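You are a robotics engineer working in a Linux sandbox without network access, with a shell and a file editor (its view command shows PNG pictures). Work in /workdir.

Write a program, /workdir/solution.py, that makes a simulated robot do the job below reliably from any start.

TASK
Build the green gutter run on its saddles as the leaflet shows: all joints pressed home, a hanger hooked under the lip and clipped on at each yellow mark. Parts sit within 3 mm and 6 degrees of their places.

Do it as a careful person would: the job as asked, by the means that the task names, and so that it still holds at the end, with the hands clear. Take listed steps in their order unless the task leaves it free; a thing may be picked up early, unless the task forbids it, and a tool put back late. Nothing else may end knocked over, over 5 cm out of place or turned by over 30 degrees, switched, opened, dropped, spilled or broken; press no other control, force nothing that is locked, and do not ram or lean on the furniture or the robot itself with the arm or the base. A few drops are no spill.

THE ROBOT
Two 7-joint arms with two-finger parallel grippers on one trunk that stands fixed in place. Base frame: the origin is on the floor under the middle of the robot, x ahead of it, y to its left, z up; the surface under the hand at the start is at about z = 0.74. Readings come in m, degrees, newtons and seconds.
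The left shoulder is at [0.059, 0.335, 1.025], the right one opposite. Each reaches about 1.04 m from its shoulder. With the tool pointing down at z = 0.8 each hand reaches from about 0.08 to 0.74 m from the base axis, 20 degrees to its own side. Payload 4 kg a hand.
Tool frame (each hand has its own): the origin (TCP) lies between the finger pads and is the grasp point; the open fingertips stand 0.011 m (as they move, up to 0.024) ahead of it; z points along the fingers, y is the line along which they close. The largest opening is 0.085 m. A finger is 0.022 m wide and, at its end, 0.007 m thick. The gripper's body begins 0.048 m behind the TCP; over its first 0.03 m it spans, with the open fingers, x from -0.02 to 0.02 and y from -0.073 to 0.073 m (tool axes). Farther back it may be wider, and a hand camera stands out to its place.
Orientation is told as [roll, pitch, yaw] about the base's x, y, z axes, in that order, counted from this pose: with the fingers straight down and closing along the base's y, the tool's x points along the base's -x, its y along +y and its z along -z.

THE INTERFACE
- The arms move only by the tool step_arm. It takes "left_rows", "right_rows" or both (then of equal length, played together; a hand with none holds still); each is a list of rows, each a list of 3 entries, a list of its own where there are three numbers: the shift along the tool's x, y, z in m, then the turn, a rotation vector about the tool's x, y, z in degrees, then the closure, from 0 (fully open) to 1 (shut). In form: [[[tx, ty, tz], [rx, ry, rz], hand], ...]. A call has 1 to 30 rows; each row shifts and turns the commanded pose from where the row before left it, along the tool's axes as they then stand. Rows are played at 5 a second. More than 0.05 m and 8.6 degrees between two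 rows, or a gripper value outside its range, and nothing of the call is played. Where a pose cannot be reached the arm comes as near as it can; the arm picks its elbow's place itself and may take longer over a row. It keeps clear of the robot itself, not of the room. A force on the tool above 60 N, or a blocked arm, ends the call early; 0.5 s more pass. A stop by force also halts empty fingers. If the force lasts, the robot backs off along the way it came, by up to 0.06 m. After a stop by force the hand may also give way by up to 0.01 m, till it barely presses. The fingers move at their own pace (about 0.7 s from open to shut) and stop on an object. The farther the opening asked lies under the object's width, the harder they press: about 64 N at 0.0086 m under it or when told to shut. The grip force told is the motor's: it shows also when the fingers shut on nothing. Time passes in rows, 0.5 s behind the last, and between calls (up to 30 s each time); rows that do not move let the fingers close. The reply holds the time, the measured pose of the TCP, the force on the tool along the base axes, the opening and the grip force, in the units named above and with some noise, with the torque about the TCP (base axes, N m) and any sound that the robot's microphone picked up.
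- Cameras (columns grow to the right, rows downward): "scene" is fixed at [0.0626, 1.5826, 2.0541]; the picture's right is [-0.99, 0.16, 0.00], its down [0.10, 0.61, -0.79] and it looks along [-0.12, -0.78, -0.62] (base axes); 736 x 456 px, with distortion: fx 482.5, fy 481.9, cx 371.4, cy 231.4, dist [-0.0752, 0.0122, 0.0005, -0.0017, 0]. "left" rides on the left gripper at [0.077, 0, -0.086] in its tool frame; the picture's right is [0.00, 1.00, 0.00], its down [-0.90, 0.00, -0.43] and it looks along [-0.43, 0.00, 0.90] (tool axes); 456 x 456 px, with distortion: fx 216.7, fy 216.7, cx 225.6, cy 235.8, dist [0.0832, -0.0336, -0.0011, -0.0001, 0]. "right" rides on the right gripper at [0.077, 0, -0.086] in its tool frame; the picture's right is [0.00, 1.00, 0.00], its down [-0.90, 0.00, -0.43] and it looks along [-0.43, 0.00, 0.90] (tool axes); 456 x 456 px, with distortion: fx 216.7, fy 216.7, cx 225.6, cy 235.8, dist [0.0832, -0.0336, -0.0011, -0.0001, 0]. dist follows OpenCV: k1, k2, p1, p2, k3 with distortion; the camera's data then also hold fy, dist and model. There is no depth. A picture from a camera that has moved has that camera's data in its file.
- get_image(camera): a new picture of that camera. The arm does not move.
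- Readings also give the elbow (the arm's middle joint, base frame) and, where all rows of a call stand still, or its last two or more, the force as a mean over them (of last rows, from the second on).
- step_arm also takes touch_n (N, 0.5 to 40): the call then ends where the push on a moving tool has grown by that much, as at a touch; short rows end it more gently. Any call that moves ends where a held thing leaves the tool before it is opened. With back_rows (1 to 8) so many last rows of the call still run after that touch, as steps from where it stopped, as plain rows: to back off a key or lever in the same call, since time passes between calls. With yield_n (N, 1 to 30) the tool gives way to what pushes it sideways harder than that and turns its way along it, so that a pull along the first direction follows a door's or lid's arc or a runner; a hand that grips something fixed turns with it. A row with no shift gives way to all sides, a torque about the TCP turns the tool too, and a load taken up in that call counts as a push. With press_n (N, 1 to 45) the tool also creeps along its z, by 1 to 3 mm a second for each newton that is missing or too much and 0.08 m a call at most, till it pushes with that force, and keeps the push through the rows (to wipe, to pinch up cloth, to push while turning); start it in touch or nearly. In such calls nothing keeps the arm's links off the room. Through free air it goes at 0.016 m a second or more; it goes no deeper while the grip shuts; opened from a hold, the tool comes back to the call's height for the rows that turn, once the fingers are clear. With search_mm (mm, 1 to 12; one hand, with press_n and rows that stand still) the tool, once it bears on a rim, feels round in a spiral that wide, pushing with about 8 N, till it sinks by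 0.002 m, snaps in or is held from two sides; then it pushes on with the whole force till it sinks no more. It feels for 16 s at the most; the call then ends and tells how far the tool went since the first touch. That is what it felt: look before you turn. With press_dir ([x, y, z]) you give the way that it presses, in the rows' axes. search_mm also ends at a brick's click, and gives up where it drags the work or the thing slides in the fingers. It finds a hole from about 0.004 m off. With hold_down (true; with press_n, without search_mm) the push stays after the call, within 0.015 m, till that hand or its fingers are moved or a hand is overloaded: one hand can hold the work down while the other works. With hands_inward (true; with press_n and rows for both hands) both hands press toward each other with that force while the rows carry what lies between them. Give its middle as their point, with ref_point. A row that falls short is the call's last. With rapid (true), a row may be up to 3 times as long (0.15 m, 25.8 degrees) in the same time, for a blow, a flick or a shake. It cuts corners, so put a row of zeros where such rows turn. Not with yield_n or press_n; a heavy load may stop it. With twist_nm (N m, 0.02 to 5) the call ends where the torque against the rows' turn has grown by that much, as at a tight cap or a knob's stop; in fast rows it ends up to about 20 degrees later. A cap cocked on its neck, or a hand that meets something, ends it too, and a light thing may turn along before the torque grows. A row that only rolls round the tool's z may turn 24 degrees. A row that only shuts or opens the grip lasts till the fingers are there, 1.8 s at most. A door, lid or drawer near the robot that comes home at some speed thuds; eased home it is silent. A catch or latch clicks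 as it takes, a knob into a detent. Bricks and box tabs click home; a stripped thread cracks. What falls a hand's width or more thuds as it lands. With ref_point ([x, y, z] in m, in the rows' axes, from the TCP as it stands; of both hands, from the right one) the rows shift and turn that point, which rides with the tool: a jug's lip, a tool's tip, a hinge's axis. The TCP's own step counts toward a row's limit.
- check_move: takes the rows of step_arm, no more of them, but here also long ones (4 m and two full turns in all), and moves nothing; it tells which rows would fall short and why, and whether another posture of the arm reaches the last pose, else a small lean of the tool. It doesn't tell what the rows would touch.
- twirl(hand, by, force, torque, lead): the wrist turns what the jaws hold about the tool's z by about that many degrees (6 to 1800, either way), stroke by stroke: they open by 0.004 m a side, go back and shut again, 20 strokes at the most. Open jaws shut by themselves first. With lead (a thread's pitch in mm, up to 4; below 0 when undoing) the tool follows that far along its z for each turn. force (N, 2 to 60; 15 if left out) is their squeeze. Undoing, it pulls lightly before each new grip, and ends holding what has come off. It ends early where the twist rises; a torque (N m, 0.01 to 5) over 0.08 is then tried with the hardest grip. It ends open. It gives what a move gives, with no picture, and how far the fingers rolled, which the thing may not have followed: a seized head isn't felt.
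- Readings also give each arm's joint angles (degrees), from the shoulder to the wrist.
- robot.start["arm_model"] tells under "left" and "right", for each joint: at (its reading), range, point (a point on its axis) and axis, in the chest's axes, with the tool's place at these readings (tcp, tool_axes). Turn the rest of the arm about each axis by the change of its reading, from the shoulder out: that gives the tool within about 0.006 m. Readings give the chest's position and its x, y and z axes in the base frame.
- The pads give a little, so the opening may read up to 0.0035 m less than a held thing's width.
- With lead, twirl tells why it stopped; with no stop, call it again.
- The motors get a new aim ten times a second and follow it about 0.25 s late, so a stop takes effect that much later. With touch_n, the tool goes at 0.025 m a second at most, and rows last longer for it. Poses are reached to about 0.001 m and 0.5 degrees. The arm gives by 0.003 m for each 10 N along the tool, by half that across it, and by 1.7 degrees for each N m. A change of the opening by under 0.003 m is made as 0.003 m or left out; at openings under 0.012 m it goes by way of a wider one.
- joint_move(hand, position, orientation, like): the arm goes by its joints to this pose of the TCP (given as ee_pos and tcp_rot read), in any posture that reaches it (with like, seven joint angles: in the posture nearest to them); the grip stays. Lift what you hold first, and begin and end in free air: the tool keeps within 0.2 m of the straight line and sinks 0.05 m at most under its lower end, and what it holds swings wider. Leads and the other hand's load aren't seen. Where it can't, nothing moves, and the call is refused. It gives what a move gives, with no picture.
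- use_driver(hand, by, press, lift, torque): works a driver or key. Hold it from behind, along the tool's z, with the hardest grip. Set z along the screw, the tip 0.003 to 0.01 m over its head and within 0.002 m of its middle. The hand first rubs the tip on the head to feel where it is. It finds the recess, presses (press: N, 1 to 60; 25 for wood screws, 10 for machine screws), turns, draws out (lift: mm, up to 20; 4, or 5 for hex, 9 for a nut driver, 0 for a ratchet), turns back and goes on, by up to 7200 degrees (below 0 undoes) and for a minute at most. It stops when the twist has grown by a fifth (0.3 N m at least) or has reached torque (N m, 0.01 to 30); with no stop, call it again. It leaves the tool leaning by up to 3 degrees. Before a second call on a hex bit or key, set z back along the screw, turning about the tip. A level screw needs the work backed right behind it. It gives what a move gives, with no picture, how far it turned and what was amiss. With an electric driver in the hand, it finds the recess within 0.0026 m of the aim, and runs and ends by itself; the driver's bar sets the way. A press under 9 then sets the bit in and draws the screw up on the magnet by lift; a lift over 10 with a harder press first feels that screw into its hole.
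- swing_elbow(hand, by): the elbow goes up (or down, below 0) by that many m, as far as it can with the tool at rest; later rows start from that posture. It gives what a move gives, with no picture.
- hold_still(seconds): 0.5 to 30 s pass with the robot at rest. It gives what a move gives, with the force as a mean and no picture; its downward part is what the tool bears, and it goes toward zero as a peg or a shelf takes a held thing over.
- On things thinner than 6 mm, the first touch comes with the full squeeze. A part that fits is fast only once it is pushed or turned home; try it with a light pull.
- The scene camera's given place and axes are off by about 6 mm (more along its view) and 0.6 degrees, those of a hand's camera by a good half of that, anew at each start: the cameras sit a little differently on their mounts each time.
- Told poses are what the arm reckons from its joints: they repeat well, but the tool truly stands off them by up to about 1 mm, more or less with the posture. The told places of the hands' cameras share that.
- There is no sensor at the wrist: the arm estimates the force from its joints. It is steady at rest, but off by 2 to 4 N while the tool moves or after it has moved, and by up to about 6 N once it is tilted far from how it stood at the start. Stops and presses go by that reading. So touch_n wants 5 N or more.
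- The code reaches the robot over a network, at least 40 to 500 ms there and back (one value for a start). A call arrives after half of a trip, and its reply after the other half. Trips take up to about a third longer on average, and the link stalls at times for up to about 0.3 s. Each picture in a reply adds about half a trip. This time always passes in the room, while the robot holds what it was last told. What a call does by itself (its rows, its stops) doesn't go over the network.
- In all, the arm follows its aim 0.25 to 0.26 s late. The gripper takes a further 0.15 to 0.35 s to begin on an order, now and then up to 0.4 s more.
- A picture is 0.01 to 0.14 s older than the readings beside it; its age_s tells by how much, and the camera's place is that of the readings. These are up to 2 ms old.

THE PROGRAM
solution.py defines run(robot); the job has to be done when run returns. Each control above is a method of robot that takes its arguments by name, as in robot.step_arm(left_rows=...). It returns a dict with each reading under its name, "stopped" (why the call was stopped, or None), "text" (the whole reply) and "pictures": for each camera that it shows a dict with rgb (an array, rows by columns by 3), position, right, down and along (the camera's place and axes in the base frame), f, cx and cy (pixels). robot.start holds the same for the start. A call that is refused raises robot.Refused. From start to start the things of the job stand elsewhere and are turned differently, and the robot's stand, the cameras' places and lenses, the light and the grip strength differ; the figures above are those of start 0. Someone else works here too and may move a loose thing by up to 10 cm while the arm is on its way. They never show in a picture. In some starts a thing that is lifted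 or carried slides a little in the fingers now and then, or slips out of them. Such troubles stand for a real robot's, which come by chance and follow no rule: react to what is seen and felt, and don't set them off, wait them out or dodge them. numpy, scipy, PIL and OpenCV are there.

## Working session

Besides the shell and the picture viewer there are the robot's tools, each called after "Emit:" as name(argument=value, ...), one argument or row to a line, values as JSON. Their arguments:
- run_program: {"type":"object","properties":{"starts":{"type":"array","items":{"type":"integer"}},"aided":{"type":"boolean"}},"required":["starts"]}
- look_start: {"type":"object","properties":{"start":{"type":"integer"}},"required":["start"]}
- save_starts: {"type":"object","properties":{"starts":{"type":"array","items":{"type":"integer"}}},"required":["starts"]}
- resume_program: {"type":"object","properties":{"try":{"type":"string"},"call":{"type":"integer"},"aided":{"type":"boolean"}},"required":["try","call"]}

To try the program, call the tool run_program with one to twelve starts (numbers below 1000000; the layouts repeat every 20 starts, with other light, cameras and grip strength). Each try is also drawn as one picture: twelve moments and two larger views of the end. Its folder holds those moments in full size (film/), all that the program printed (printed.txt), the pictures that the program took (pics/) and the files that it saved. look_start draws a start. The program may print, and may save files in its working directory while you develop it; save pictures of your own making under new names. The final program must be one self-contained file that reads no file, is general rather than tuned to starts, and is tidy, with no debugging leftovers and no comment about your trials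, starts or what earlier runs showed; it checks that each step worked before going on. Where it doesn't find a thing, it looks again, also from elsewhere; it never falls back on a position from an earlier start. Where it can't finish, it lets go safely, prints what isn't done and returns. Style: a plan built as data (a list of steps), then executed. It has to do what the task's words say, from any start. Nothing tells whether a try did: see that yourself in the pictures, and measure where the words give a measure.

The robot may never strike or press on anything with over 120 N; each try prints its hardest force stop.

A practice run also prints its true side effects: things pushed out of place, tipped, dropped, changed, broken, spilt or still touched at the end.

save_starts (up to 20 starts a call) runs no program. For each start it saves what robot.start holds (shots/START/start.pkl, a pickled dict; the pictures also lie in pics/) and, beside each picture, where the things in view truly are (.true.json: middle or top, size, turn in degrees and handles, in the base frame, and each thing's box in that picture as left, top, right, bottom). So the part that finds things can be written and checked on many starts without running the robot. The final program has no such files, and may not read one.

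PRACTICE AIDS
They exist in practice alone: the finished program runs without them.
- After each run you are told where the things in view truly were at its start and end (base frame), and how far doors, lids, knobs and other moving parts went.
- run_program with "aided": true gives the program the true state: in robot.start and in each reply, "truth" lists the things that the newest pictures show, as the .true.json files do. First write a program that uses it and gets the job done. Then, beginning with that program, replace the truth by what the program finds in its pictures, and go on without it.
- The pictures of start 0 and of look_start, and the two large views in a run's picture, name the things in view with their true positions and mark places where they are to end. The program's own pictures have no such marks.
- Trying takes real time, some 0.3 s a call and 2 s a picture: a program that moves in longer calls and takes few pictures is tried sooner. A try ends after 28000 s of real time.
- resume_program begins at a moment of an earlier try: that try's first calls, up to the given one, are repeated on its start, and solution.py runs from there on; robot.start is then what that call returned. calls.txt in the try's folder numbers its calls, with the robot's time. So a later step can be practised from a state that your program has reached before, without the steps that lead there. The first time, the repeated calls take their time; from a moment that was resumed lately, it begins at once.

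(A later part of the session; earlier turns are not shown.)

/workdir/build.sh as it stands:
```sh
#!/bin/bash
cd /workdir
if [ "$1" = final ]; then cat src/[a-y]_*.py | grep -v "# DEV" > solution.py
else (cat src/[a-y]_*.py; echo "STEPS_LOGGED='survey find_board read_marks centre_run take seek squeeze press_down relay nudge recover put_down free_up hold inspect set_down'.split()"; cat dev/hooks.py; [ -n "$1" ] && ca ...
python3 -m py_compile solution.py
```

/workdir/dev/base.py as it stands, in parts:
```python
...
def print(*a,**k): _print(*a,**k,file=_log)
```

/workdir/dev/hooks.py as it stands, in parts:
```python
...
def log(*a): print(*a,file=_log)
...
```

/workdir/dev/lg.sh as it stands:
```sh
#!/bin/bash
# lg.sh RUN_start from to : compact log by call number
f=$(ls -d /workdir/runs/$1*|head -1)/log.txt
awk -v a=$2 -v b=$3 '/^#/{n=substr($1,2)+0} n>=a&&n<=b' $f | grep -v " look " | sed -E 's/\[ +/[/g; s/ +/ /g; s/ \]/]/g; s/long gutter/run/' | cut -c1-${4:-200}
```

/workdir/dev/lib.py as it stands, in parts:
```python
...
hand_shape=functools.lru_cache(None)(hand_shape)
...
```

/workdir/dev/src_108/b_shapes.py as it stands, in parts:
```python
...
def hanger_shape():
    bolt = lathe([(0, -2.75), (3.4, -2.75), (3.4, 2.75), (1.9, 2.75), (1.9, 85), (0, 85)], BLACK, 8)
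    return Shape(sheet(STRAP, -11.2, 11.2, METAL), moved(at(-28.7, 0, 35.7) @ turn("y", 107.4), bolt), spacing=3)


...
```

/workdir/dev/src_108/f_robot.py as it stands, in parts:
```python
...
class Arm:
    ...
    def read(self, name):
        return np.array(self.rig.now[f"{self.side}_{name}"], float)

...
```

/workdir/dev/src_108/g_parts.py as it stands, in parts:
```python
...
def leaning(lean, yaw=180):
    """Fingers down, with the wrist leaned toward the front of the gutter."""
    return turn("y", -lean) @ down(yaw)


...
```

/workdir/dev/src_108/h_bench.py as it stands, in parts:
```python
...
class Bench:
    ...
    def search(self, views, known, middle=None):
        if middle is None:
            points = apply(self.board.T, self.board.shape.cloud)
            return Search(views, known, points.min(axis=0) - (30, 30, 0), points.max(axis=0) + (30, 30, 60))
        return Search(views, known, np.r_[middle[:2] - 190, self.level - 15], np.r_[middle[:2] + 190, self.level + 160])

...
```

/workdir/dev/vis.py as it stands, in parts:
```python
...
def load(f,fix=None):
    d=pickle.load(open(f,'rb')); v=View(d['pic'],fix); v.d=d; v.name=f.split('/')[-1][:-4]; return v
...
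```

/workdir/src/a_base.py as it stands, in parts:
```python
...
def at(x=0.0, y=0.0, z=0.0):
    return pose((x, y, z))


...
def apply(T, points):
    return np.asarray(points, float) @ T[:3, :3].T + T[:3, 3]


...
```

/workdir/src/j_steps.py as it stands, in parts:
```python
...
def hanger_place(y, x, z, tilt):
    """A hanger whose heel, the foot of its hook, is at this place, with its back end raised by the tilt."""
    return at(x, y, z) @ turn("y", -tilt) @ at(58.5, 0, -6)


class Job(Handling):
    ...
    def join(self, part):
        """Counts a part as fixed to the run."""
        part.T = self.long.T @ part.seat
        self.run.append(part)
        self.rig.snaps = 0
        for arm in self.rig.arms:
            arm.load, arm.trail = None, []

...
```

```bash
cd /workdir; sed -n '/^def outlet_shape/,/^def board_shape/p' src/b_shapes.py; grep -n "RINGS *=\|^HOLE\|HOLE *[,=]" src/b_shapes.py | head
cat > /tmp/t14.py <<'E'
import glob,re,pickle,numpy as np
for f in sorted(glob.glob('runs/*/log.txt'))[::-1]:
    if not 86<=int(f[5:8])<=107: continue
    s=open(f).read()
    if '=== press on the left cap' not in s or '=== set the strainer' not in s: continue
    n0=int(re.search(r'=== press on the left cap \(state (\d+)\)',s)[1]); out=[]
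    for v in sorted(glob.glob(f[:-7]+'v*.pkl')):
        if int(v.split('/v')[-1][:-4])<n0: continue
        T=pickle.load(open(v,'rb'))['truth'] or []
        a=next((u for u in T if 'strainer' in u['name']),None); b=next((u for u in T if 'long' in u['name']),None)
        if a and b: out.append(1000*(np.array(a['centre'][:2])-b['centre'][:2])-(22,20))
    if out: print(f[5:8],f[14:-8],np.mean(out[:3],0).round(1),np.mean(out[-4:],0).round(1),end=' | ')
E
python3 /tmp/t14.py
```

```text
def outlet_shape():
    return Shape(lathe(TUBE, WHITE), is_round=True)


def strainer_shape():
    return Shape(lathe(CAGE, WIRE), is_round=True)


def cage_wires():
    """Both ends of short pieces of the strainer's wires, and which of them belong to its rings."""
    radii, heights = np.transpose(CAGE[1:-1])

    def point(angle, radius, z):
        return radius * np.cos(angle), radius * np.sin(angle), z

    rings = [[point(a + step / r, r, z) for step in (0, 1)] for r, z in RINGS for a in np.arange(32) * np.pi / 16]
    bars = [[point(a + z, np.interp(z + step, heights, radii), z + step) for step in (0, 1)]
            for z in range(4, 72, 6) for a in np.arange(12) * np.pi / 6]
    return np.swapaxes(rings + bars, 0, 1), np.arange(len(rings + bars)) < len(rings)


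def board_shape():
89:RINGS = [(26.3, 56), (20, 19.5), (26.8, 39), (18, 0.5)]  # the cage's, by radius and height, the plainest first
91:HOLE, HOLE_RADIUS = (21.7, 20.0), 24.5
107 657 [1. 0.] [ 0. -0.] | 107 650 [0. 0.] [ 0. -0.] | 107 649 [-2. -2.] [-1. -1.] | 107 644 [-1.  1.] [-1.  1.] | 107 643 [-1. -0.] [-1.  0.] | 107 632 [-1.  0.] [-1.  0.] | 106 612 [-0. -2.] [ 0.5 -1.5] | 104 617 [-1. -0.] [-1.  1.] | 104 609 [-1. -1.] [-1. -1.] | 104 603 [1. 1.] [0. 1.] | 104 600 [-1. -2.] [-1. -2.] | 104 510 [-1. -0.] [-1. -1.] | 100 434 [-1.  1.] [-1. -0.] | 100 433 [ 0. -2.] [ 0. -2.] | 100 432 [1. 1.] [1. 1.] | 100 424 [-1.  0.] [-1.  1.] | 100 423 [0. 1.] [1. 0.] | 100 415 [-1. -0.] [-1. -1.] | 098 416 [1. 1.] [0. 1.] | 098 412 [-1. -1.] [-1. -1.] | 098 410 [0. 1.] [0. 1.] | 098 409 [-1. -0.] [-1. -0.] | 098 406 [ 0. -1.] [ 0. -0.] | 097 400 [ 0. -0.] [ 0. -0.] | 088 326 [-1.  0.] [-1. -0.] | 088 325 [ 0. -1.] [ 0. -1.] | 088 324 [0. 1.] [0. 1.] | 088 323 [-1.  1.] [0. 1.] | 088 322 [-0. -0.] [-0.  1.] | 087 333 [-1. -0.] [-1. -1.] | 087 321 [ 0. -0.] [ 1. -0.] | 087 320 [-1. -2.] [ 0. -2.] | 087 319 [0. 0.] [0. 0.] | 087 318 [-1. -0.] [ 0. -0.] | 087 317 [0. 2.] [1. 2.] | 
```

```bash
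cd /workdir; ./build.sh; cat dev/sum.sh
```

```text
#!/bin/bash
# sum.sh RUN : the steps, troubles and searches of a run
for d in /workdir/runs/$1*; do echo "## $(basename $d)"; awk '/^#/{n=$1} /^(FORCED|!!!|--- (seek|relay|recover|put_down|free_up)|===)|^ +best/{print n, $0}' $d/log.txt | sed -E 's/\[ +/[/g; s/ +/ /g; s/ real [0-9]+//; s/n[0-9]+ \[[^]]*\]//' | grep -v "best.* cap" | cut -c1-${2:-130}; done
```

Emit:
run_program(
  starts=[661,662,665,667,668,674],
  aided=true,
)

```text
start 661: the program ran to its end; ended at 624 s after 375 calls; force stops 0; side effects: none; picture: runs/113_start661/film.png
truly, at the start (base frame, m): long green gutter middle [0.571, 0.2, 0.833], turned -90.0 degrees; hidden hanger middle [0.373, 0.203, 0.773], turned -107.0 degrees; hidden hanger middle [0.407, 0.115, 0.773], turned -90.0 degrees; hidden hanger middle [0.388, 0.031, 0.773], turned -112.0 degrees; wire leaf strainer middle [0.41, 0.39, 0.789], turned 90.0 degrees; green slip joiner middle [0.407, -0.056, 0.799], turned 0.0 degrees; short green gutter middle [0.407, -0.23, 0.797], turned 0.0 degrees; green left-hand end cap middle [0.572, 0.467, 0.8], turned -180.0 degrees; green right-hand end cap middle [0.572, -0.265, 0.8], turned 0.0 degrees; drop outlet middle [0.416, 0.312, 0.768], turned 71.0 degrees; clip middle [0.434, 0.185, 0.774], turned to -6.0 degrees (shut -6.0, open 25.0); gutter kit board middle [0.5, 0.1, 0.768], turned -90.0 degrees; gutter leaflet middle [0.848, 0.221, 0.873], turned -78.0 degrees
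truly, at the end (base frame, m): long green gutter middle [0.57, 0.201, 0.833], turned -90.0 degrees; hidden hanger middle [0.573, 0.315, 0.871], turned -90.0 degrees; hidden hanger middle [0.573, 0.127, 0.871], turned -90.0 degrees; hidden hanger middle [0.573, -0.064, 0.87], turned -90.0 degrees; wire leaf strainer middle [0.592, 0.22, 0.81], turned 91.0 degrees; green slip joiner middle [0.57, 0.04, 0.831], turned 0.0 degrees; short green gutter middle [0.57, -0.056, 0.833], turned 0.0 degrees; green left-hand end cap middle [0.57, 0.357, 0.831], turned -180.0 degrees; green right-hand end cap middle [0.57, -0.147, 0.831], turned 0.0 degrees; drop outlet middle [0.592, 0.221, 0.777], turned 52.0 degrees; clip middle [0.637, 0.315, 0.872], turned to -3.9 degrees (shut -6.0, open 25.0); clip middle [0.637, -0.064, 0.87], turned to -1.5 degrees (shut -6.0, open 25.0); clip middle [0.637, 0.127, 0.872], turned to -3.9 degrees (shut -6.0, open 25.0); gutter kit board middle [0.5, 0.1, 0.768], turned -90.0 degrees; gutter leaflet middle [0.848, 0.221, 0.873], turned -78.0 degrees; orange crew t-shirt middle [0.833, -0.203, 0.784], its own corners (two of the hem, then the upper outer ends) [[0.927, -0.195, 0.743], [0.823, -0.222, 0.742], [0.914, -0.074, 0.752], [0.902, -0.262, 0.741]], the middle of its top edge [0.723, -0.171, 0.744], 12% lying open
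truly, parts that move: clip turns from -6 (shut) to 25 (open) degrees: -6 at the start, -6 to -1.4 on the way, -1.5 at the end; clip turns from -6 (shut) to 25 (open) degrees: -6 at the start, -6 to -6 on the way, -6 at the end; clip turns from -6 (shut) to 25 (open) degrees: -6 at the start, -6 to -6 on the way, -6 at the end; clip turns from -6 (shut) to 25 (open) degrees: -6 at the start, -6 to -6 on the way, -6 at the end; clip turns from -6 (shut) to 25 (open) degrees: -6 at the start, -6 to -6 on the way, -6 at the end; clip turns from -6 (shut) to 25 (open) degrees: -6 at the start, -6 to -6 on the way, -6 at the end; clip turns from -6 (shut) to 25 (open) degrees: -6 at the start, -6 to -6 on the way, -6 at the end; clip turns from -6 (shut) to 25 (open) degrees: -6 at the start, -6 to -6 on the way, -6 at the end
the gutter run is built

start 662: the program ran to its end; ended at 760 s after 435 calls; force stops 0; side effects: none; picture: runs/113_start662/film.png
truly, at the start (base frame, m): long green gutter middle [0.67, 0.05, 0.833], turned -90.0 degrees; hidden hanger middle [0.507, 0.04, 0.773], turned -90.0 degrees; hidden hanger middle [0.507, -0.035, 0.773], turned -90.0 degrees; hidden hanger middle [0.507, -0.11, 0.773], turned -90.0 degrees; wire leaf strainer middle [0.482, 0.338, 0.789], turned -93.0 degrees; green slip joiner middle [0.507, -0.206, 0.799], turned 0.0 degrees; short green gutter middle [0.507, -0.38, 0.797], turned 0.0 degrees; green left-hand end cap middle [0.672, 0.318, 0.8], turned -180.0 degrees; green right-hand end cap middle [0.672, -0.415, 0.8], turned 0.0 degrees; drop outlet middle [0.58, 0.152, 0.768], turned 6.0 degrees; gutter kit board middle [0.6, -0.05, 0.768], turned -90.0 degrees
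truly, at the end (base frame, m): long green gutter middle [0.671, 0.051, 0.833], turned -90.0 degrees; hidden hanger middle [0.673, 0.165, 0.871], turned -90.0 degrees; hidden hanger middle [0.674, -0.024, 0.871], turned -90.0 degrees; hidden hanger middle [0.674, -0.213, 0.87], turned -90.0 degrees; wire leaf strainer middle [0.693, 0.071, 0.81], turned -12.0 degrees; green slip joiner middle [0.671, -0.111, 0.831], turned 0.0 degrees; short green gutter middle [0.672, -0.207, 0.833], turned 0.0 degrees; green left-hand end cap middle [0.67, 0.206, 0.831], turned -180.0 degrees; green right-hand end cap middle [0.672, -0.297, 0.831], turned 0.0 degrees; drop outlet middle [0.692, 0.071, 0.777], turned 4.0 degrees; clip middle [0.737, 0.165, 0.872], turned to -3.9 degrees (shut -6.0, open 25.0); clip middle [0.738, -0.213, 0.871], turned to -1.5 degrees (shut -6.0, open 25.0); clip middle [0.737, -0.024, 0.872], turned to -3.9 degrees (shut -6.0, open 25.0); gutter kit board middle [0.6, -0.05, 0.768], turned -90.0 degrees; orange crew t-shirt middle [0.933, -0.352, 0.784], its own corners (two of the hem, then the upper outer ends) [[1.027, -0.344, 0.743], [0.923, -0.371, 0.742], [1.014, -0.223, 0.752], [1.002, -0.412, 0.741]], the middle of its top edge [0.823, -0.32, 0.744], 12% lying open; gutter leaflet middle [1.001, 0.057, 0.873], turned -111.0 degrees
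truly, parts that move: clip turns from -6 (shut) to 25 (open) degrees: -6 at the start, -6 to -6 on the way, -6 at the end; clip turns from -6 (shut) to 25 (open) degrees: -6 at the start, -6 to -6 on the way, -6 at the end; clip turns from -6 (shut) to 25 (open) degrees: -6 at the start, -6 to -6 on the way, -6 at the end; clip turns from -6 (shut) to 25 (open) degrees: -6 at the start, -6 to -1.4 on the way, -1.5 at the end; clip turns from -6 (shut) to 25 (open) degrees: -3.2 at the start, -3.2 to -3.2 on the way, -3.2 at the end; clip turns from -6 (shut) to 25 (open) degrees: -3.9 at the start, -3.9 to -3.9 on the way, -3.9 at the end; clip turns from -6 (shut) to 25 (open) degrees: -3.5 at the start, -3.7 to -3.5 on the way, -3.7 at the end; clip turns from -6 (shut) to 25 (open) degrees: -3.9 at the start, -3.9 to -3.9 on the way, -3.9 at the end
set the strainer into the outlet: the strainer has slipped out of the hand
the gutter run is built

start 665: the program ran to its end; ended at 685 s after 384 calls; force stops 0; side effects: none; picture: runs/113_start665/film.png
truly, at the start (base frame, m): long green gutter middle [0.621, 0.15, 0.833], turned -90.0 degrees; hidden hanger middle [0.475, 0.124, 0.773], turned -95.0 degrees; hidden hanger middle [0.457, 0.065, 0.773], turned -90.0 degrees; hidden hanger middle [0.457, -0.01, 0.773], turned -90.0 degrees; wire leaf strainer middle [0.48, 0.457, 0.789], turned 102.0 degrees; green slip joiner middle [0.457, -0.106, 0.799], turned 0.0 degrees; short green gutter middle [0.457, -0.28, 0.797], turned 0.0 degrees; green left-hand end cap middle [0.622, 0.417, 0.8], turned -180.0 degrees; green right-hand end cap middle [0.622, -0.315, 0.8], turned 0.0 degrees; drop outlet middle [0.461, 0.305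, 0.768], turned -46.0 degrees
truly, at the end (base frame, m): long green gutter middle [0.621, 0.151, 0.833], turned -90.0 degrees; hidden hanger middle [0.623, 0.075, 0.871], turned -90.0 degrees; hidden hanger middle [0.624, 0.265, 0.871], turned -90.0 degrees; hidden hanger middle [0.623, -0.114, 0.87], turned -90.0 degrees; wire leaf strainer middle [0.643, 0.171, 0.81], turned 105.0 degrees; green slip joiner middle [0.62, -0.01, 0.831], turned 0.0 degrees; short green gutter middle [0.62, -0.106, 0.833], turned 0.0 degrees; green left-hand end cap middle [0.621, 0.306, 0.831], turned 180.0 degrees; green right-hand end cap middle [0.62, -0.197, 0.831], turned 0.0 degrees; drop outlet middle [0.642, 0.171, 0.777], turned -46.0 degrees; clip middle [0.687, 0.265, 0.872], turned to -3.9 degrees (shut -6.0, open 25.0); clip middle [0.687, -0.114, 0.871], turned to -1.5 degrees (shut -6.0, open 25.0); clip middle [0.687, 0.075, 0.872], turned to -3.9 degrees (shut -6.0, open 25.0); gutter kit board middle [0.55, 0.05, 0.768], turned -90.0 degrees; orange crew t-shirt middle [0.883, -0.253, 0.784], its own corners (two of the hem, then the upper outer ends) [[0.977, -0.245, 0.743], [0.873, -0.272, 0.742], [0.964, -0.124, 0.752], [0.952, -0.312, 0.741]], the middle of its top edge [0.773, -0.221, 0.744], 12% lying open; gutter leaflet middle [0.978, 0.19, 0.873], turned -97.0 degrees
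truly, parts that move: clip turns from -6 (shut) to 25 (open) degrees: -6 at the start, -6 to 2.1 on the way, -1.5 at the end; clip turns from -6 (shut) to 25 (open) degrees: -6 at the start, -6 to -6 on the way, -6 at the end; clip turns from -6 (shut) to 25 (open) degrees: -6 at the start, -6 to -6 on the way, -6 at the end; clip turns from -6 (shut) to 25 (open) degrees: -6 at the start, -6 to -6 on the way, -6 at the end; clip turns from -6 (shut) to 25 (open) degrees: -6 at the start, -6 to -6 on the way, -6 at the end; clip turns from -6 (shut) to 25 (open) degrees: -6 at the start, -6 to -6 on the way, -6 at the end; clip turns from -6 (shut) to 25 (open) degrees: -6 at the start, -6 to -6 on the way, -6 at the end; clip turns from -6 (shut) to 25 (open) degrees: -6 at the start, -6 to -6 on the way, -6 at the end
the gutter run is built

start 667: the program ran to its end; ended at 932 s after 521 calls; force stops 0; side effects: none; picture: runs/113_start667/film.png
truly, at the start (base frame, m): long green gutter middle [0.521, 0.25, 0.833], turned -90.0 degrees; hidden hanger middle [0.357, 0.24, 0.773], turned -90.0 degrees; hidden hanger middle [0.357, 0.165, 0.773], turned -90.0 degrees; hidden hanger middle [0.357, 0.09, 0.773], turned -90.0 degrees; wire leaf strainer middle [0.346, 0.547, 0.789], turned 92.0 degrees; green slip joiner middle [0.357, -0.006, 0.799], turned 0.0 degrees; short green gutter middle [0.357, -0.18, 0.797], turned 0.0 degrees; green left-hand end cap middle [0.522, 0.517, 0.8], turned -180.0 degrees; green right-hand end cap middle [0.522, -0.215, 0.8], turned 0.0 degrees; drop outlet middle [0.354, 0.314, 0.768], turned 157.0 degrees; gutter kit board middle [0.45, 0.15, 0.768], turned -90.0 degrees
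truly, at the end (base frame, m): long green gutter middle [0.52, 0.25, 0.833], turned -90.0 degrees; hidden hanger middle [0.523, 0.364, 0.871], turned -90.0 degrees; hidden hanger middle [0.523, 0.176, 0.871], turned -90.0 degrees; hidden hanger middle [0.523, -0.014, 0.87], turned -90.0 degrees; wire leaf strainer middle [0.542, 0.269, 0.81], turned 16.0 degrees; green slip joiner middle [0.52, 0.088, 0.831], turned 0.0 degrees; short green gutter middle [0.52, -0.008, 0.833], turned 0.0 degrees; green left-hand end cap middle [0.52, 0.405, 0.831], turned -180.0 degrees; green right-hand end cap middle [0.52, -0.098, 0.831], turned 0.0 degrees; drop outlet middle [0.542, 0.27, 0.777], turned 119.0 degrees; clip middle [0.587, 0.364, 0.872], turned to -3.9 degrees (shut -6.0, open 25.0); clip middle [0.587, -0.014, 0.871], turned to -1.5 degrees (shut -6.0, open 25.0); clip middle [0.587, 0.176, 0.872], turned to -3.9 degrees (shut -6.0, open 25.0); gutter kit board middle [0.45, 0.15, 0.768], turned -90.0 degrees; orange crew t-shirt middle [0.783, -0.153, 0.784], its own corners (two of the hem, then the upper outer ends) [[0.877, -0.145, 0.743], [0.773, -0.172, 0.742], [0.864, -0.024, 0.752], [0.852, -0.212, 0.741]], the middle of its top edge [0.673, -0.121, 0.744], 12% lying open; gutter leaflet middle [0.872, 0.326, 0.873], turned -101.0 degrees
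truly, parts that move: clip turns from -6 (shut) to 25 (open) degrees: -6 at the start, -6 to -6 on the way, -6 at the end; clip turns from -6 (shut) to 25 (open) degrees: -6 at the start, -6 to -6 on the way, -6 at the end; clip turns from -6 (shut) to 25 (open) degrees: -6 at the start, -6 to -6 on the way, -6 at the end; clip turns from -6 (shut) to 25 (open) degrees: -6 at the start, -6 to 2.1 on the way, -1.5 at the end; clip turns from -6 (shut) to 25 (open) degrees: -6 at the start, -6 to -6 on the way, -6 at the end; clip turns from -6 (shut) to 25 (open) degrees: -6 at the start, -6 to -6 on the way, -6 at the end; clip turns from -6 (shut) to 25 (open) degrees: -6 at the start, -6 to -6 on the way, -6 at the end; clip turns from -6 (shut) to 25 (open) degrees: -6 at the start, -6 to -6 on the way, -6 at the end
set the strainer into the outlet: the strainer has slipped out of the hand
set the strainer into the outlet: the strainer has slipped out of the hand
the gutter run is built

start 668: the program ran to its end; ended at 708 s after 415 calls; force stops 0; side effects: none; picture: runs/113_start668/film.png
truly, at the start (base frame, m): long green gutter middle [0.62, 0.05, 0.833], turned -90.0 degrees; hidden hanger middle [0.457, 0.04, 0.773], turned -90.0 degrees; hidden hanger middle [0.457, -0.035, 0.773], turned -90.0 degrees; hidden hanger middle [0.457, -0.11, 0.773], turned -90.0 degrees; wire leaf strainer middle [0.407, 0.221, 0.789], turned 11.0 degrees; green slip joiner middle [0.457, -0.206, 0.799], turned 0.0 degrees; short green gutter middle [0.457, -0.38, 0.797], turned 0.0 degrees; green left-hand end cap middle [0.622, 0.318, 0.8], turned -180.0 degrees; green right-hand end cap middle [0.622, -0.415, 0.8], turned 0.0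 degrees; drop outlet middle [0.414, 0.117, 0.768], turned -32.0 degrees; gutter kit board middle [0.55, -0.05, 0.768], turned -90.0 degrees
truly, at the end (base frame, m): long green gutter middle [0.62, 0.05, 0.833], turned -90.0 degrees; hidden hanger middle [0.623, 0.164, 0.871], turned -90.0 degrees; hidden hanger middle [0.623, -0.026, 0.871], turned -90.0 degrees; hidden hanger middle [0.623, -0.214, 0.87], turned -90.0 degrees; wire leaf strainer middle [0.643, 0.07, 0.81], turned 6.0 degrees; green slip joiner middle [0.62, -0.112, 0.831], turned 0.0 degrees; short green gutter middle [0.62, -0.208, 0.833], turned 0.0 degrees; green left-hand end cap middle [0.62, 0.205, 0.831], turned -180.0 degrees; green right-hand end cap middle [0.62, -0.298, 0.831], turned 0.0 degrees; drop outlet middle [0.642, 0.07, 0.777], turned -40.0 degrees; clip middle [0.687, 0.164, 0.872], turned to -3.9 degrees (shut -6.0, open 25.0); clip middle [0.687, -0.214, 0.87], turned to -1.5 degrees (shut -6.0, open 25.0); clip middle [0.687, -0.026, 0.872], turned to -3.9 degrees (shut -6.0, open 25.0); gutter kit board middle [0.55, -0.05, 0.768], turned -90.0 degrees; orange crew t-shirt middle [0.883, -0.352, 0.784], its own corners (two of the hem, then the upper outer ends) [[0.977, -0.344, 0.743], [0.873, -0.371, 0.742], [0.964, -0.223, 0.752], [0.952, -0.412, 0.741]], the middle of its top edge [0.773, -0.32, 0.744], 12% lying open; gutter leaflet middle [0.927, 0.175, 0.873], turned -74.0 degrees
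truly, parts that move: clip turns from -6 (shut) to 25 (open) degrees: -6 at the start, -6 to -6 on the way, -6 at the end; clip turns from -6 (shut) to 25 (open) degrees: -6 at the start, -6 to -6 on the way, -6 at the end; clip turns from -6 (shut) to 25 (open) degrees: -6 at the start, -6 to -6 on the way, -6 at the end; clip turns from -6 (shut) to 25 (open) degrees: -6 at the start, -6 to 0.3 on the way, -1.5 at the end; clip turns from -6 (shut) to 25 (open) degrees: -6 at the start, -6 to -6 on the way, -6 at the end; clip turns from -6 (shut) to 25 (open) degrees: -6 at the start, -6 to -6 on the way, -6 at the end; clip turns from -6 (shut) to 25 (open) degrees: -6 at the start, -6 to -6 on the way, -6 at the end; clip turns from -6 (shut) to 25 (open) degrees: -6 at the start, -6 to -6 on the way, -6 at the end
the gutter run is built

start 674: the program ran to its end; ended at 866 s after 481 calls; force stops 0; side effects: none; picture: runs/113_start674/film.png
truly, at the start (base frame, m): long green gutter middle [0.57, 0.1, 0.833], turned -90.0 degrees; hidden hanger middle [0.407, 0.09, 0.773], turned -90.0 degrees; hidden hanger middle [0.407, 0.015, 0.773], turned -90.0 degrees; hidden hanger middle [0.407, -0.06, 0.773], turned -90.0 degrees; wire leaf strainer middle [0.336, 0.33, 0.789], turned 131.0 degrees; green slip joiner middle [0.407, -0.156, 0.799], turned 0.0 degrees; short green gutter middle [0.407, -0.33, 0.797], turned 0.0 degrees; green left-hand end cap middle [0.572, 0.368, 0.8], turned -180.0 degrees; green right-hand end cap middle [0.572, -0.365, 0.8], turned 0.0 degrees; drop outlet middle [0.45, 0.236, 0.768], turned -51.0 degrees; gutter kit board middle [0.5, 0.0, 0.768], turned -90.0 degrees; orange crew t-shirt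 middle [0.833, -0.302, 0.784], its own corners (two of the hem, then the upper outer ends) [[0.927, -0.294, 0.743], [0.823, -0.321, 0.742], [0.914, -0.173, 0.752], [0.902, -0.362, 0.741]], the middle of its top edge [0.723, -0.27, 0.744], 12% lying open
truly, at the end (base frame, m): long green gutter middle [0.57, 0.099, 0.833], turned -90.0 degrees; hidden hanger middle [0.573, 0.212, 0.871], turned -90.0 degrees; hidden hanger middle [0.573, 0.025, 0.871], turned -90.0 degrees; hidden hanger middle [0.573, -0.166, 0.87], turned -90.0 degrees; wire leaf strainer middle [0.592, 0.12, 0.81], turned -150.0 degrees; green slip joiner middle [0.57, -0.063, 0.831], turned 0.0 degrees; short green gutter middle [0.57, -0.159, 0.833], turned 0.0 degrees; green left-hand end cap middle [0.57, 0.254, 0.831], turned -180.0 degrees; green right-hand end cap middle [0.57, -0.249, 0.831], turned 0.0 degrees; drop outlet middle [0.592, 0.119, 0.777], turned -52.0 degrees; clip middle [0.637, 0.212, 0.872], turned to -3.9 degrees (shut -6.0, open 25.0); clip middle [0.637, -0.165, 0.871], turned to -1.5 degrees (shut -6.0, open 25.0); clip middle [0.637, 0.025, 0.872], turned to -3.9 degrees (shut -6.0, open 25.0); gutter kit board middle [0.5, 0.0, 0.768], turned -90.0 degrees; orange crew t-shirt middle [0.833, -0.302, 0.784], its own corners (two of the hem, then the upper outer ends) [[0.927, -0.294, 0.743], [0.823, -0.321, 0.742], [0.914, -0.173, 0.752], [0.902, -0.362, 0.741]], the middle of its top edge [0.723, -0.27, 0.744], 12% lying open; gutter leaflet middle [0.924, 0.112, 0.873], turned -74.0 degrees
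truly, parts that move: clip turns from -6 (shut) to 25 (open) degrees: -6 at the start, -6 to 0.3 on the way, -1.5 at the end; clip turns from -6 (shut) to 25 (open) degrees: -6 at the start, -6 to -6 on the way, -6 at the end; clip turns from -6 (shut) to 25 (open) degrees: -6 at the start, -6 to -6 on the way, -6 at the end; clip turns from -6 (shut) to 25 (open) degrees: -6 at the start, -6 to -6 on the way, -6 at the end; clip turns from -6 (shut) to 25 (open) degrees: -6 at the start, -6 to -6 on the way, -6 at the end; clip turns from -6 (shut) to 25 (open) degrees: -6 at the start, -6 to -6 on the way, -6 at the end; clip turns from -6 (shut) to 25 (open) degrees: -6 at the start, -6 to -6 on the way, -6 at the end; clip turns from -6 (shut) to 25 (open) degrees: -6 at the start, -6 to -6 on the way, -6 at the end
set the strainer into the outlet: the fingers missed the strainer
set the strainer into the outlet: the strainer has slipped out of the hand
the gutter run is built
```

```bash
cd /workdir; for d in runs/113_*; do echo -n "$d: "; grep ALIGN $d/log.txt | awk '{printf "%.2f %.1f | ",$2,$3}'; echo; done; dev/sum.sh 113_start674 | tail -22; dev/sum.sh 113_start667 | tail -16
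```

```text
runs/113_start661: 0.53 -0.5 | 0.50 -1.7 | 0.47 -0.8 | 
runs/113_start662: 0.50 0.9 | 0.53 0.1 | 0.41 -1.0 | 
runs/113_start665: 0.51 -0.2 | 0.57 -1.0 | 0.57 -0.4 | 
runs/113_start667: 0.50 0.8 | 0.43 0.9 | 0.44 0.2 | 
runs/113_start668: 0.40 1.1 | 0.45 2.2 | 0.43 -0.0 | 0.40 -0.6 | 
runs/113_start674: 0.36 0.3 | 0.45 0.1 | 0.40 1.5 | 
#270 === set the strainer into the outlet (state 270)
#280 !!! take Trouble the fingers missed the strainer
#280 !!! put_strainer Trouble the fingers missed the strainer
#280 --- recover []
#290 === set the strainer into the outlet (state 290)
#290 --- seek ['strainer']
#298 best 0.77  strainer [-234.3 230.6 0.7] [0. 0. -129.1] err[-0.3 0.6 -0.3] y132.0 t0
#298 best 0.77  strainer [-234.2 230.6 1.2] [-0.2 -0.1 59.9] moved[0.1 0. 0.5] err[-0.2 0.6 0.2] y132.0 t0
#309 !!! put_strainer Trouble the strainer has slipped out of the hand
#309 --- recover []
#317 === set the strainer into the outlet (state 317)
#317 --- seek ['strainer']
#325 best 0.44  strainer [2.3 -33.4 0.7] [0. 0. -131.3] err[-5.7 -6.4 -29.3] y170.0 t83
#325 best 0.56  strainer [5.6 -27.2 21.6] [-75.4 82.1 -176.1] moved[3.3 6.2 20.9] err[-2.4 -0.2 -8.4] y170.0 t83
#325 --- free_up ['strainer']
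#325 --- relay ['strainer']
#347 --- seek ['strainer']
#356 best 0.54  strainer [24.4 18.9 0.7] [0. 0. 47.5] err[0.4 -2.1 -21.3] y-157.0 t0
#356 best 0.77  strainer [23.9 21. 22. ] [0.2 -0.7 -44.5] moved[-0.4 2. 21.3] err[-0.1 -0. 0. ] y-157.0 t0
#380 === press on the left cap (state 380)
#412 === press on the right cap (state 412)
#450 === set the run in its place on the saddles (state 450)
#346 best 0.75  strainer [-161.2 269. 1.1] [-0. -0.1 73.3] err[-0.2 1. 0.1] y105.0 t0
#346 best 0.78  strainer [-161. 269.1 1.9] [0.9 0.5 -77.3] moved[0.2 0.2 0.7] err[0. 1.1 0.9] y105.0 t0
#356 !!! put_strainer Trouble the strainer has slipped out of the hand
#356 --- recover []
#364 === set the strainer into the outlet (state 364)
#364 --- seek ['strainer']
#372 best 0.45  strainer [-149.5 133.7 1.1] [-0. -0. 87.3] err[-4.5 12.7 9.1] y158.0 t83
#372 best 0.53  strainer [-140.9 127.3 -27.4] [9.7 -5.6 -91.9] moved[8.6 -6.4 -28.5] err[4.1 6.3 -19.4] y158.0 t83
#372 --- free_up ['strainer']
#372 --- relay ['strainer']
#392 --- seek ['strainer']
#401 best 0.79  strainer [-166.1 211.1 1.1] [-0. 0.1 -162.7] err[-0.1 1.1 0.1] y16.0 t0
#401 best 0.77  strainer [-166. 211.1 1.5] [0.5 -0.5 -11.2] moved[0.1 0. 0.4] err[-0. 1.1 0.5] y16.0 t0
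#426 === press on the left cap (state 426)
#458 === press on the right cap (state 458)
#491 === set the run in its place on the saddles (state 491)
```

```bash
cd /workdir; python3 - <<'E'
import glob,pickle,numpy as np
last=None
for v in sorted(glob.glob('runs/113_start674/v*.pkl')):
    T=pickle.load(open(v,'rb'))['truth'] or []
    l=next((u for u in T if 'long' in u['name']),None)
    hs=sorted(round(1000*(u['centre'][1]-l['centre'][1])) for u in T if l and 'hanger' in u['name'] and 0.865<u['centre'][2]<0.875)
    if hs!=last and len(hs)==3: print(v[-7:-4],hs,end='; '); last=hs
E
echo; dev/lg.sh 113_start674 270 281 190
```

```text
228 [-265, -74, 116]; 343 [-264, -74, 116]; 380 [-264, -73, 117]; 414 [-264, -73, 113]; 477 [-265, -74, 113]; 
 fit 0.68 n905 board [-69.5 -100.6 -20.6] [-0. -0. 0.] moved[0.1 -0.3 0.] 
 fit 0.80 n892 run [3. 2.8 43.7] [0. 0. -0.2] moved[2.2 0. 0.] err[0. -0.2 -1.3] y-90.0 t0
=== set the strainer into the outlet (state 270)
--- put_strainer ['strainer'] real 613
--- take [] real 613
#271 [458] L[-32.3 60.3 200.][0.2 -0.2 180.] F[0 0 0] w85.2 d0.8 
#272 [462] L[-238.9 223.9 56.2][8.9 -4.4 241.9] F[0 -1 1] w85.2 d1.3 
 fit 0.66 n96 strainer [-233.8 229.5 0.7] [0.1 -0.1 61.7] moved[0.6 -1.1 -0.] err[0.2 -0.5 -0.3] y131.0 t0
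#274 [463] L[-238.9 223.8 56.3][8.9 -4.4 241.9] F[0 -1 1] w72.4 d0.1 
#275 [464] L[-237. 222.2 51.5][8.7 -4.9 242.] F[-1 0 0] w72.4 d1.1 
#276 [465] L[-236.7 223.3 52.7][8.7 -4.9 241.5] F[0 -1 0] w72.4 d0.8 
#277 [468] L[-234.2 229.9 11.][8.7 -4.9 241.5] F[0 0 -1] w72.4 d0.6 
#278 [470] L[-234.2 229.8 10.9][8.7 -4.9 241.5] F[-1 0 -2] w54.7 d0.5 stopped in row 1 (left hand): the held thing left the tool; the commanded pose is now the 
#279 [471] L[-234.1 229.8 11.1][8.7 -4.9 241.5] F[-1 -1 -2] w62.7 d0.5 
#280 [472] L[-234.1 229.8 11.1][8.7 -4.9 241.5] F[-1 -1 -2] w72.8 d0.5 
!!! take Trouble the fingers missed the strainer
!!! put_strainer Trouble the fingers missed the strainer
--- recover [] real 624
#281 [473] L[-234.1 229.8 11.1][8.7 -4.9 241.5] F[-1 -1 -2] w72.8 d0.0 
```

```bash
cd /workdir; cat > /tmp/t15.py <<'E'
import glob,re,pickle,numpy as np,sys
lo=int(sys.argv[1]) if len(sys.argv)>1 else 86
k=0
for f in sorted(glob.glob('runs/*/log.txt'))[::-1]:
    if int(f[5:8])<lo: break
    s=open(f).read()
    m=[re.search(r'=== %s.* \(state (\d+)\)'%w,s) for w in ('press the outlet','press on the left cap','press on the right cap','set the run')]
    if not all(m): continue
    n=[int(x[1]) for x in m]+[9999]; Y=[[[] for _ in range(3)] for _ in range(3)]
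    vs=sorted(glob.glob(f[:-7]+'v*.pkl')); nums=[int(v[-7:-4]) for v in vs]
    for v,i in zip(vs,nums):
        ph=0 if n[0]<=i<n[1]+12 else 1 if n[2]<=i<n[2]+12 else 2 if i>=n[3] else None
        if ph is None: continue
        T=pickle.load(open(v,'rb'))['truth'] or []
        l=next((u for u in T if 'long' in u['name']),None)
        for u in T:
            if l and 'hanger' in u['name']:
                y=1000*(u['centre'][1]-l['centre'][1]); j=int(np.argmin(np.abs(y-np.array([-265,-75,115])))); Y[ph][j].append(y-(-265,-75,115)[j])
    M=[[np.mean(y) if y else np.nan for y in P] for P in Y]
    k+=1; print(f[5:8],f[14:-8],' / '.join(' '.join(f'{M[p][j]:4.1f}' for p in (0,2)) for j in range(3)),end='  ||  ' if k%2 else '\n')
E
python3 /tmp/t15.py; echo; dev/lg.sh 113_start674 396 413 170
```

```text
113 674  0.3  0.5 /  1.0  1.5 /  1.0 -2.0  ||  113 668  1.0  1.0 / -1.0 -0.5 / -1.0 -1.0
113 667  0.1  1.0 /  1.0  1.0 / -0.0 -1.0  ||  113 665 -0.4 -0.5 / -0.4 -1.0 / -0.4 -1.0
113 662  1.0  1.0 / -0.0  0.0 / -1.0 -1.0  ||  113 661 -0.7  0.0 /  1.0  1.0 / -0.7 -0.5
107 657  0.7  1.0 / -1.0 -1.0 / -0.3 -1.0  ||  107 650 -1.0 -1.5 / -3.0 -3.0 / -1.0 -1.0
107 649 -1.0  0.0 /  1.0  1.5 / -1.0 -0.5  ||  107 644  0.5  1.0 / -1.0 -0.5 / -0.5 -0.0
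107 643 -2.0 -1.5 /  0.0  0.5 / -1.7 -1.5  ||  107 632 -0.3  0.0 /  0.7  1.0 / -0.3  0.0
104 617  0.0  0.0 / -0.6 -0.0 / -0.0 -0.5  ||  104 609  0.0  0.0 /  1.0  1.0 / -1.0 -2.0
104 603  0.0  0.0 /  1.0  1.0 /  0.0  0.0  ||  104 600  0.0  0.0 /  0.0 -0.0 / -2.0 -2.0
104 510  1.0  0.0 /  0.1 -0.0 / -0.9 -2.0  ||  100 434  1.0  0.5 / -1.0 -1.0 /  1.0  0.5
100 433  1.0  0.7 / -1.0 -1.0 / -1.0 -0.7  ||  100 432  0.0  0.0 /  1.0  1.0 / -2.0 -2.0
100 424 -1.0 -0.5 / -1.0 -0.5 / -1.0 -1.0  ||  100 423  1.7  1.0 /  2.7  2.0 / -0.3 -2.0
100 415  0.7  1.0 / -1.0 -1.0 / -0.3 -0.5  ||  098 416 -2.0 -2.0 / -1.0 -1.0 / -1.0 -1.0
098 412  1.0  0.5 /  1.0  1.0 /  0.0 -0.5  ||  098 410  1.0  1.0 / -0.0 -0.0 / -0.0 -0.5
098 409 -1.0 -0.5 /  1.0  1.0 / -0.0 -0.0  ||  098 406 -1.0  0.0 /  0.0  1.0 / -1.0 -1.0
097 400 -0.4 -0.5 / -2.8 -2.5 / -0.8 -0.5  ||  088 326  1.0  1.5 /  0.0 -0.0 / -0.6 -1.0
088 325  1.6  1.5 /  0.6  0.5 / -0.4  0.0  ||  088 324  2.4  2.0 / -1.6 -1.0 /  0.4 -0.0
088 323  1.0  0.5 /  0.6  0.0 / -1.0 -1.0  ||  088 322 -1.0 -0.5 /  2.0  2.0 / -1.0 -1.0
087 333  2.0  1.1 / -1.0 -1.9 /  1.0 -1.9  ||  087 321  0.4  0.0 / -0.0 -0.0 / -0.6 -1.0
087 320  1.0  1.5 /  0.0  0.5 /  2.0 -0.5  ||  087 319  1.0  0.6 /  2.0  1.0 /  0.0 -1.0
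087 318  0.6  1.0 / -1.0 -0.0 / -0.0 -0.0  ||  087 317  1.0  1.0 /  1.0  1.0 /  1.0  1.0

#396 [734] R[8.4 -375.2 -5.9][0.1 0.2 89.6] F[0 2 -3] w84.8 d0.5 
#397 [735] R[7.6 -362.5 -5.7][0.2 0.2 89.8] F[1 -3 1] w85.2 d0.8 
#398 [736] L[19.5 186.8 61.3][0.2 0.8 179.7] F[1 -1 1] w2.4 d0.9 
#399 [737] L[19.6 187.7 62.4][-0.2 1.4 179.7] F[1 -1 2] w2.4 d0.7 
#400 [740] L[20. 166.9 62.5][-0.2 1.3 180.] F[-1 1 -1] w2.4 d1.0 
#401 [741] L[20.1 167. 66.6][-0.1 1.4 180.2] F[-1 0 1] w2.4 d0.9 
--- squeeze ['left cap'] real 964
#402 [742] L[19.9 166.6 66.4][0. 1.4 179.8] F[0 5 1] w2.4 d2.5 R[8.1 -361.6 -6.][0.4 0.2 90.1] F[0 -5 2] w85.2 d1.8 
#403 [743] L[20.2 166.6 66.4][0.1 1.4 179.8] F[0 8 0] w2.4 d5.3 R[8. -361.3 -6.1][0.5 0.2 90.2] F[0 -8 2] w85.2 d4.3 
#404 [745] L[20.4 166.5 66.5][0.2 1.1 179.9] F[0 11 1] w2.4 d8.5 R[8. -361. -6.][0.7 0.2 90.4] F[-1 -12 2] w85.2 d7.3 
#405 [746] L[20.3 166.4 66.6][0.3 1.1 180.] F[0 17 1] w2.4 d12.1 R[8. -360.7 -6.][0.9 0.2 90.6] F[-1 -16 2] w85.2 d10.7 
#406 [747] L[20.9 166.1 66.6][0.4 1.2 180.1] F[0 20 1] w2.4 d15.0 R[8.3 -360.4 -6.3][1. 0.2 90.7] F[-2 -21 3] w85.2 d13.5 
#407 [749] L[21.1 165.3 67.][0.2 1.1 180.] F[0 23 1] w2.4 d17.5 R[8.3 -360.2 -6.3][1.1 0.2 90.7] F[-2 -24 3] w85.2 d16.6 heard: snap
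#408 [750] L[21.1 165.5 67.3][0.1 1.5 179.8] F[-1 2 -2] w2.4 d0.4 R[8.4 -360.1 -6.4][1.3 0.4 91.] F[0 -3 1] w85.2 d0.2 
#409 [751] L[21.3 165.7 67.][0.1 1.4 179.8] F[-2 1 2] w2.4 d1.9 
#410 [752] L[21.2 166.9 66.][-0.1 1.3 180.3] F[-2 4 0] w14.8 d1.8 
#411 [754] R[7.8 -369.7 -6.3][1.2 0.4 90.8] F[-1 0 0] w85.2 d0.7 
#412 [755] L[21.3 166.1 137.8][0.1 1.3 180.3] F[-1 0 0] w14.8 d1.1 R[8.7 -370. 138.6][1.2 0.4 90.9] F[-2 0 2] w85.2 d0.8 
=== press on the right cap (state 412)
--- put_cap ['right cap'] real 995
--- take [] real 995
#413 [760] R[-46.1 -514.3 97.][30.1 -0. 179.8] F[-1 -2 0] w85.2 d1.4 
```

```bash
cd /workdir; sed -n '/^def hand_shape/,/^def /p;/^def fingertip/,/^def /p;/^def hanger_shape/,/^def /p;/^def cap_shape/,/^def /p' src/b_shapes.py; sed -n 76,92p src/b_shapes.py
```

```text
def cap_shape(inward):
    """Its plate lies at y = 0."""
    ring = [*SLEEVE, SLEEVE[0]]
    return Shape(skin([section([(0, 70)] * len(ring), 0), section(ring, 0)], GREEN),
                 skin([section(SLEEVE, 0), section(SLEEVE, 9.7 * inward), section(FLARE, 14 * inward)], GREEN))


def hanger_shape():
def hanger_shape():
    bolt = lathe([(0, -2.75), (3.4, -2.75), (3.4, 2.75), (1.9, 2.75), (1.9, 85), (0, 85)], BLACK, 8)
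    return Shape(sheet(STRAP, -11.2, 11.2, METAL), moved(at(-28.7, 0, 35.7) @ turn("y", 107.4), bolt), spacing=3)


def outlet_shape():
def fingertip(width):
    """How far the fingertips stand ahead of the TCP."""
    return np.sqrt(57 ** 2 - (width / 2 - 5.1) ** 2) - 32.3


@cache
def hand_shape(width):
def hand_shape(width):
    """The gripper at this opening, in its tool frame. Outlines are given in y and the distance behind the TCP."""
    y, h = width / 2, -fingertip(width)
    elbow = vec(56, 56) + vec(17, 19) * width / 85
    links = [([(y, h), (y + 7, h), (y + 12, h + 38), (y, h + 38)], 11),
             ([(y + 1, h + 38), (y + 13, h + 37), (y + 31, h + 48), elbow, elbow + (-4, 12), (30, 92),
               (y + 4, h + 50)], 14),
             ([(y + 2, h + 44), (y + 12, h + 42), (y + 15, h + 50), (19, 80), (7, 78)], 19.5)]
    pieces = [moved(turn("z", side) @ turn("x", 180), block(outline, -half, half, HAND))
              for outline, half in links for side in (90, -90)]
    return Shape(*pieces, box(-12, 12, -22, 22, -60, -48, HAND), box(-20, 20, -33, 33, -80, -56, HAND),
                 box(-30, 30, -37, 37, -100, -78, HAND), lathe([(0, -98), (39, -98), (45, -160), (48, -310)], HAND, 12),
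                 box(-55, -30, -16, 16, -120, -82, HAND), box(35, 100, -22, 22, -120, -92, HAND), spacing=5)
        """How far the shape's farthest point moves from one pose to the other. A round shape's spin doesn't count."""
        points = self.cloud[::7] * (0, 0, 1) if self.is_round else self.cloud[::7]
        return np.linalg.norm(apply(A, points) - apply(B, points), axis=1).max()


GUTTER = [(64.5, 89.5), (62.5, 83), (62.5, 0.5), (-19, 0), (-20, 12), (-30.5, 16.5), (-35.5, 23.5), (-40.5, 35),
          (-45.5, 51), (-49.5, 60), (-55, 65.5), (-61.5, 68.5), (-63, 80.5), (-54, 87), (-53, 80.5)]
SLEEVE = [(66, 89.5), (66, -3.5), (-23, -3.5), (-23, 10), (-35, 15), (-52, 60), (-65.5, 65.5), (-65, 87.5)]
FLARE = [(67.2, 90), (67.2, -4.2), (-24.3, -4.2), (-24.3, 9), (-36, 14.7), (-54, 59), (-67, 65), (-67, 89.8)]
STRAP = [(-57.2, 22.1), (-62.3, 15.4), (-58.3, 5.4), (0.9, -0.6), (13.4, 27.9), (24.8, 26.3), (39, 21.7), (45.7, 1.9),
         (52.9, 1.3), (58.1, 4.3), (58.9, 29.6), (62.7, 29.9), (61.7, 19), (63.7, 15.2)]
TUBE = [(21, 0), (22.8, 0), (23.9, 31), (29.3, 31), (29.3, 33), (22.5, 33), (21, 0)]
CAGE = [(0, 0), (18.1, 0.5), (20.1, 18), (26.5, 22.6), (27.3, 55.7), (7.3, 75.5), (0, 75.5)]
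RINGS = [(26.3, 56), (20, 19.5), (26.8, 39), (18, 0.5)]  # the cage's, by radius and height, the plainest first
LONG, SHORT, JOINER = 160.2, 95.0, 30.1  # half their lengths
HOLE, HOLE_RADIUS = (21.7, 20.0), 24.5
BOARD_X, BOARD_Y, BOARD_TOP = (-249.5, 108.5), (-549.7, 349.3), -36.0  # in the long gutter's frame
```

```bash
cd /workdir; cat > /tmp/t16.py <<'E'
exec(open('/workdir/dev/lib.py').read())
h=hanger_shape(); 
# dense hanger points
P=[]
for f in h.faces:
    for a in np.linspace(0,1,12):
        for b in np.linspace(0,1,12): P.append((1-a)*((1-b)*f[0]+b*f[1])+a*((1-b)*f[3]+b*f[2]))
P=apply(hanger_place(115,-55,67.5,0),np.array(P)); print('hanger top',P[:,2].max(), 'hump x', P[P[:,2]>87,0].min())
def dense(s):
    Q=[]
    for f in s.faces:
        for a in np.linspace(0,1,25):
            for b in np.linspace(0,1,25): Q.append((1-a)*((1-b)*f[0]+b*f[1])+a*((1-b)*f[3]+b*f[2]))
    return np.array(Q)
tree=cKDTree(P)
for w in (2,12,15):
    Q=dense(hand_shape(w))
    for x in (17,30,38):
        print('w',w,'x',x,[ (z,round(float(tree.query(apply(at(x,161.2,z)@leaning(0),Q))[0].min()),1)) for z in (58,61,64,66,68,70,72,74)])
E
python3 /tmp/t16.py; for r in 113_start674 100_start423 104_start510 087_start333 113_start668 113_start662 107_start657 100_start434 087_start317; do awk '/=== press on the left cap/{f=1} /=== press on the right cap/{f=0} f&&/ w1[45]\./&&/L\[/{print FILENAME, $0; exit}' runs/$r/log.txt | cut -c6-110; done
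```

```text
hanger top 101.26677929565957 hump x -28.840899597090456
w 2 x 17 [(58, 0.1), (61, 0.3), (64, 1.3), (66, 2.4), (68, 3.6), (70, 5.0), (72, 6.7), (74, 8.4)]
w 2 x 30 [(58, 0.1), (61, 0.1), (64, 1.3), (66, 2.5), (68, 3.6), (70, 5.0), (72, 6.7), (74, 8.4)]
w 2 x 38 [(58, 0.1), (61, 0.3), (64, 2.0), (66, 3.1), (68, 4.3), (70, 5.8), (72, 7.5), (74, 9.2)]
w 12 x 17 [(58, 0.2), (61, 0.1), (64, 0.3), (66, 0.1), (68, 0.6), (70, 2.3), (72, 4.0), (74, 5.7)]
w 12 x 30 [(58, 0.3), (61, 0.4), (64, 0.3), (66, 0.3), (68, 0.6), (70, 2.3), (72, 4.0), (74, 5.7)]
w 12 x 38 [(58, 0.3), (61, 0.4), (64, 0.3), (66, 0.3), (68, 1.5), (70, 3.2), (72, 4.8), (74, 6.5)]
w 15 x 17 [(58, 0.3), (61, 0.3), (64, 0.4), (66, 0.2), (68, 0.4), (70, 1.6), (72, 3.3), (74, 5.0)]
w 15 x 30 [(58, 0.2), (61, 0.3), (64, 0.2), (66, 0.1), (68, 0.5), (70, 1.6), (72, 3.3), (74, 5.0)]
w 15 x 38 [(58, 0.2), (61, 0.2), (64, 0.1), (66, 0.2), (68, 0.7), (70, 2.4), (72, 4.1), (74, 5.8)]
113_start674/log.txt #410 [752] L[ 21.2 166.9  66. ][ -0.1   1.3 180.3] F[-2  4  0] w14.8 d1.8  
100_start423/log.txt #341 [742] L[ 21.6 165.   66.8][ -0.1   0.6 179.9] F[ 1  2 -1] w14.7 d2.1  
104_start510/log.txt #388 [708] L[ 18.1 163.7  67.3][ -0.1   0.5 180.1] F[0 2 0] w14.8 d1.2  
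087_start333/log.txt #371 [714] L[ 18.7 160.2  68.8][  0.5   0.2 179.9] F[1 2 1] w14.9 d0.7  
113_start668/log.txt #352 [602] L[ 20.1 160.9  71.3][  0.3   0.3 179.9] F[2 0 0] w14.8 d1.4  
113_start662/log.txt #372 [654] L[ 20.9 161.4  70.1][  0.3   0.1 180. ] F[2 0 0] w14.8 d1.2  
107_start657/log.txt #320 [572] L[ 18.9 164.5  69.4][ -0.   -0.2 179.8] F[0 1 3] w14.7 d0.5  
100_start434/log.txt #314 [582] L[ 19.6 162.9  72. ][  0.5   0.6 180.1] F[0 0 1] w14.8 d0.3  
087_start317/log.txt #313 [596] L[ 21.9 164.8  70.6][  0.3   0.4 179.8] F[2 0 4] w14.7 d1.2  
```

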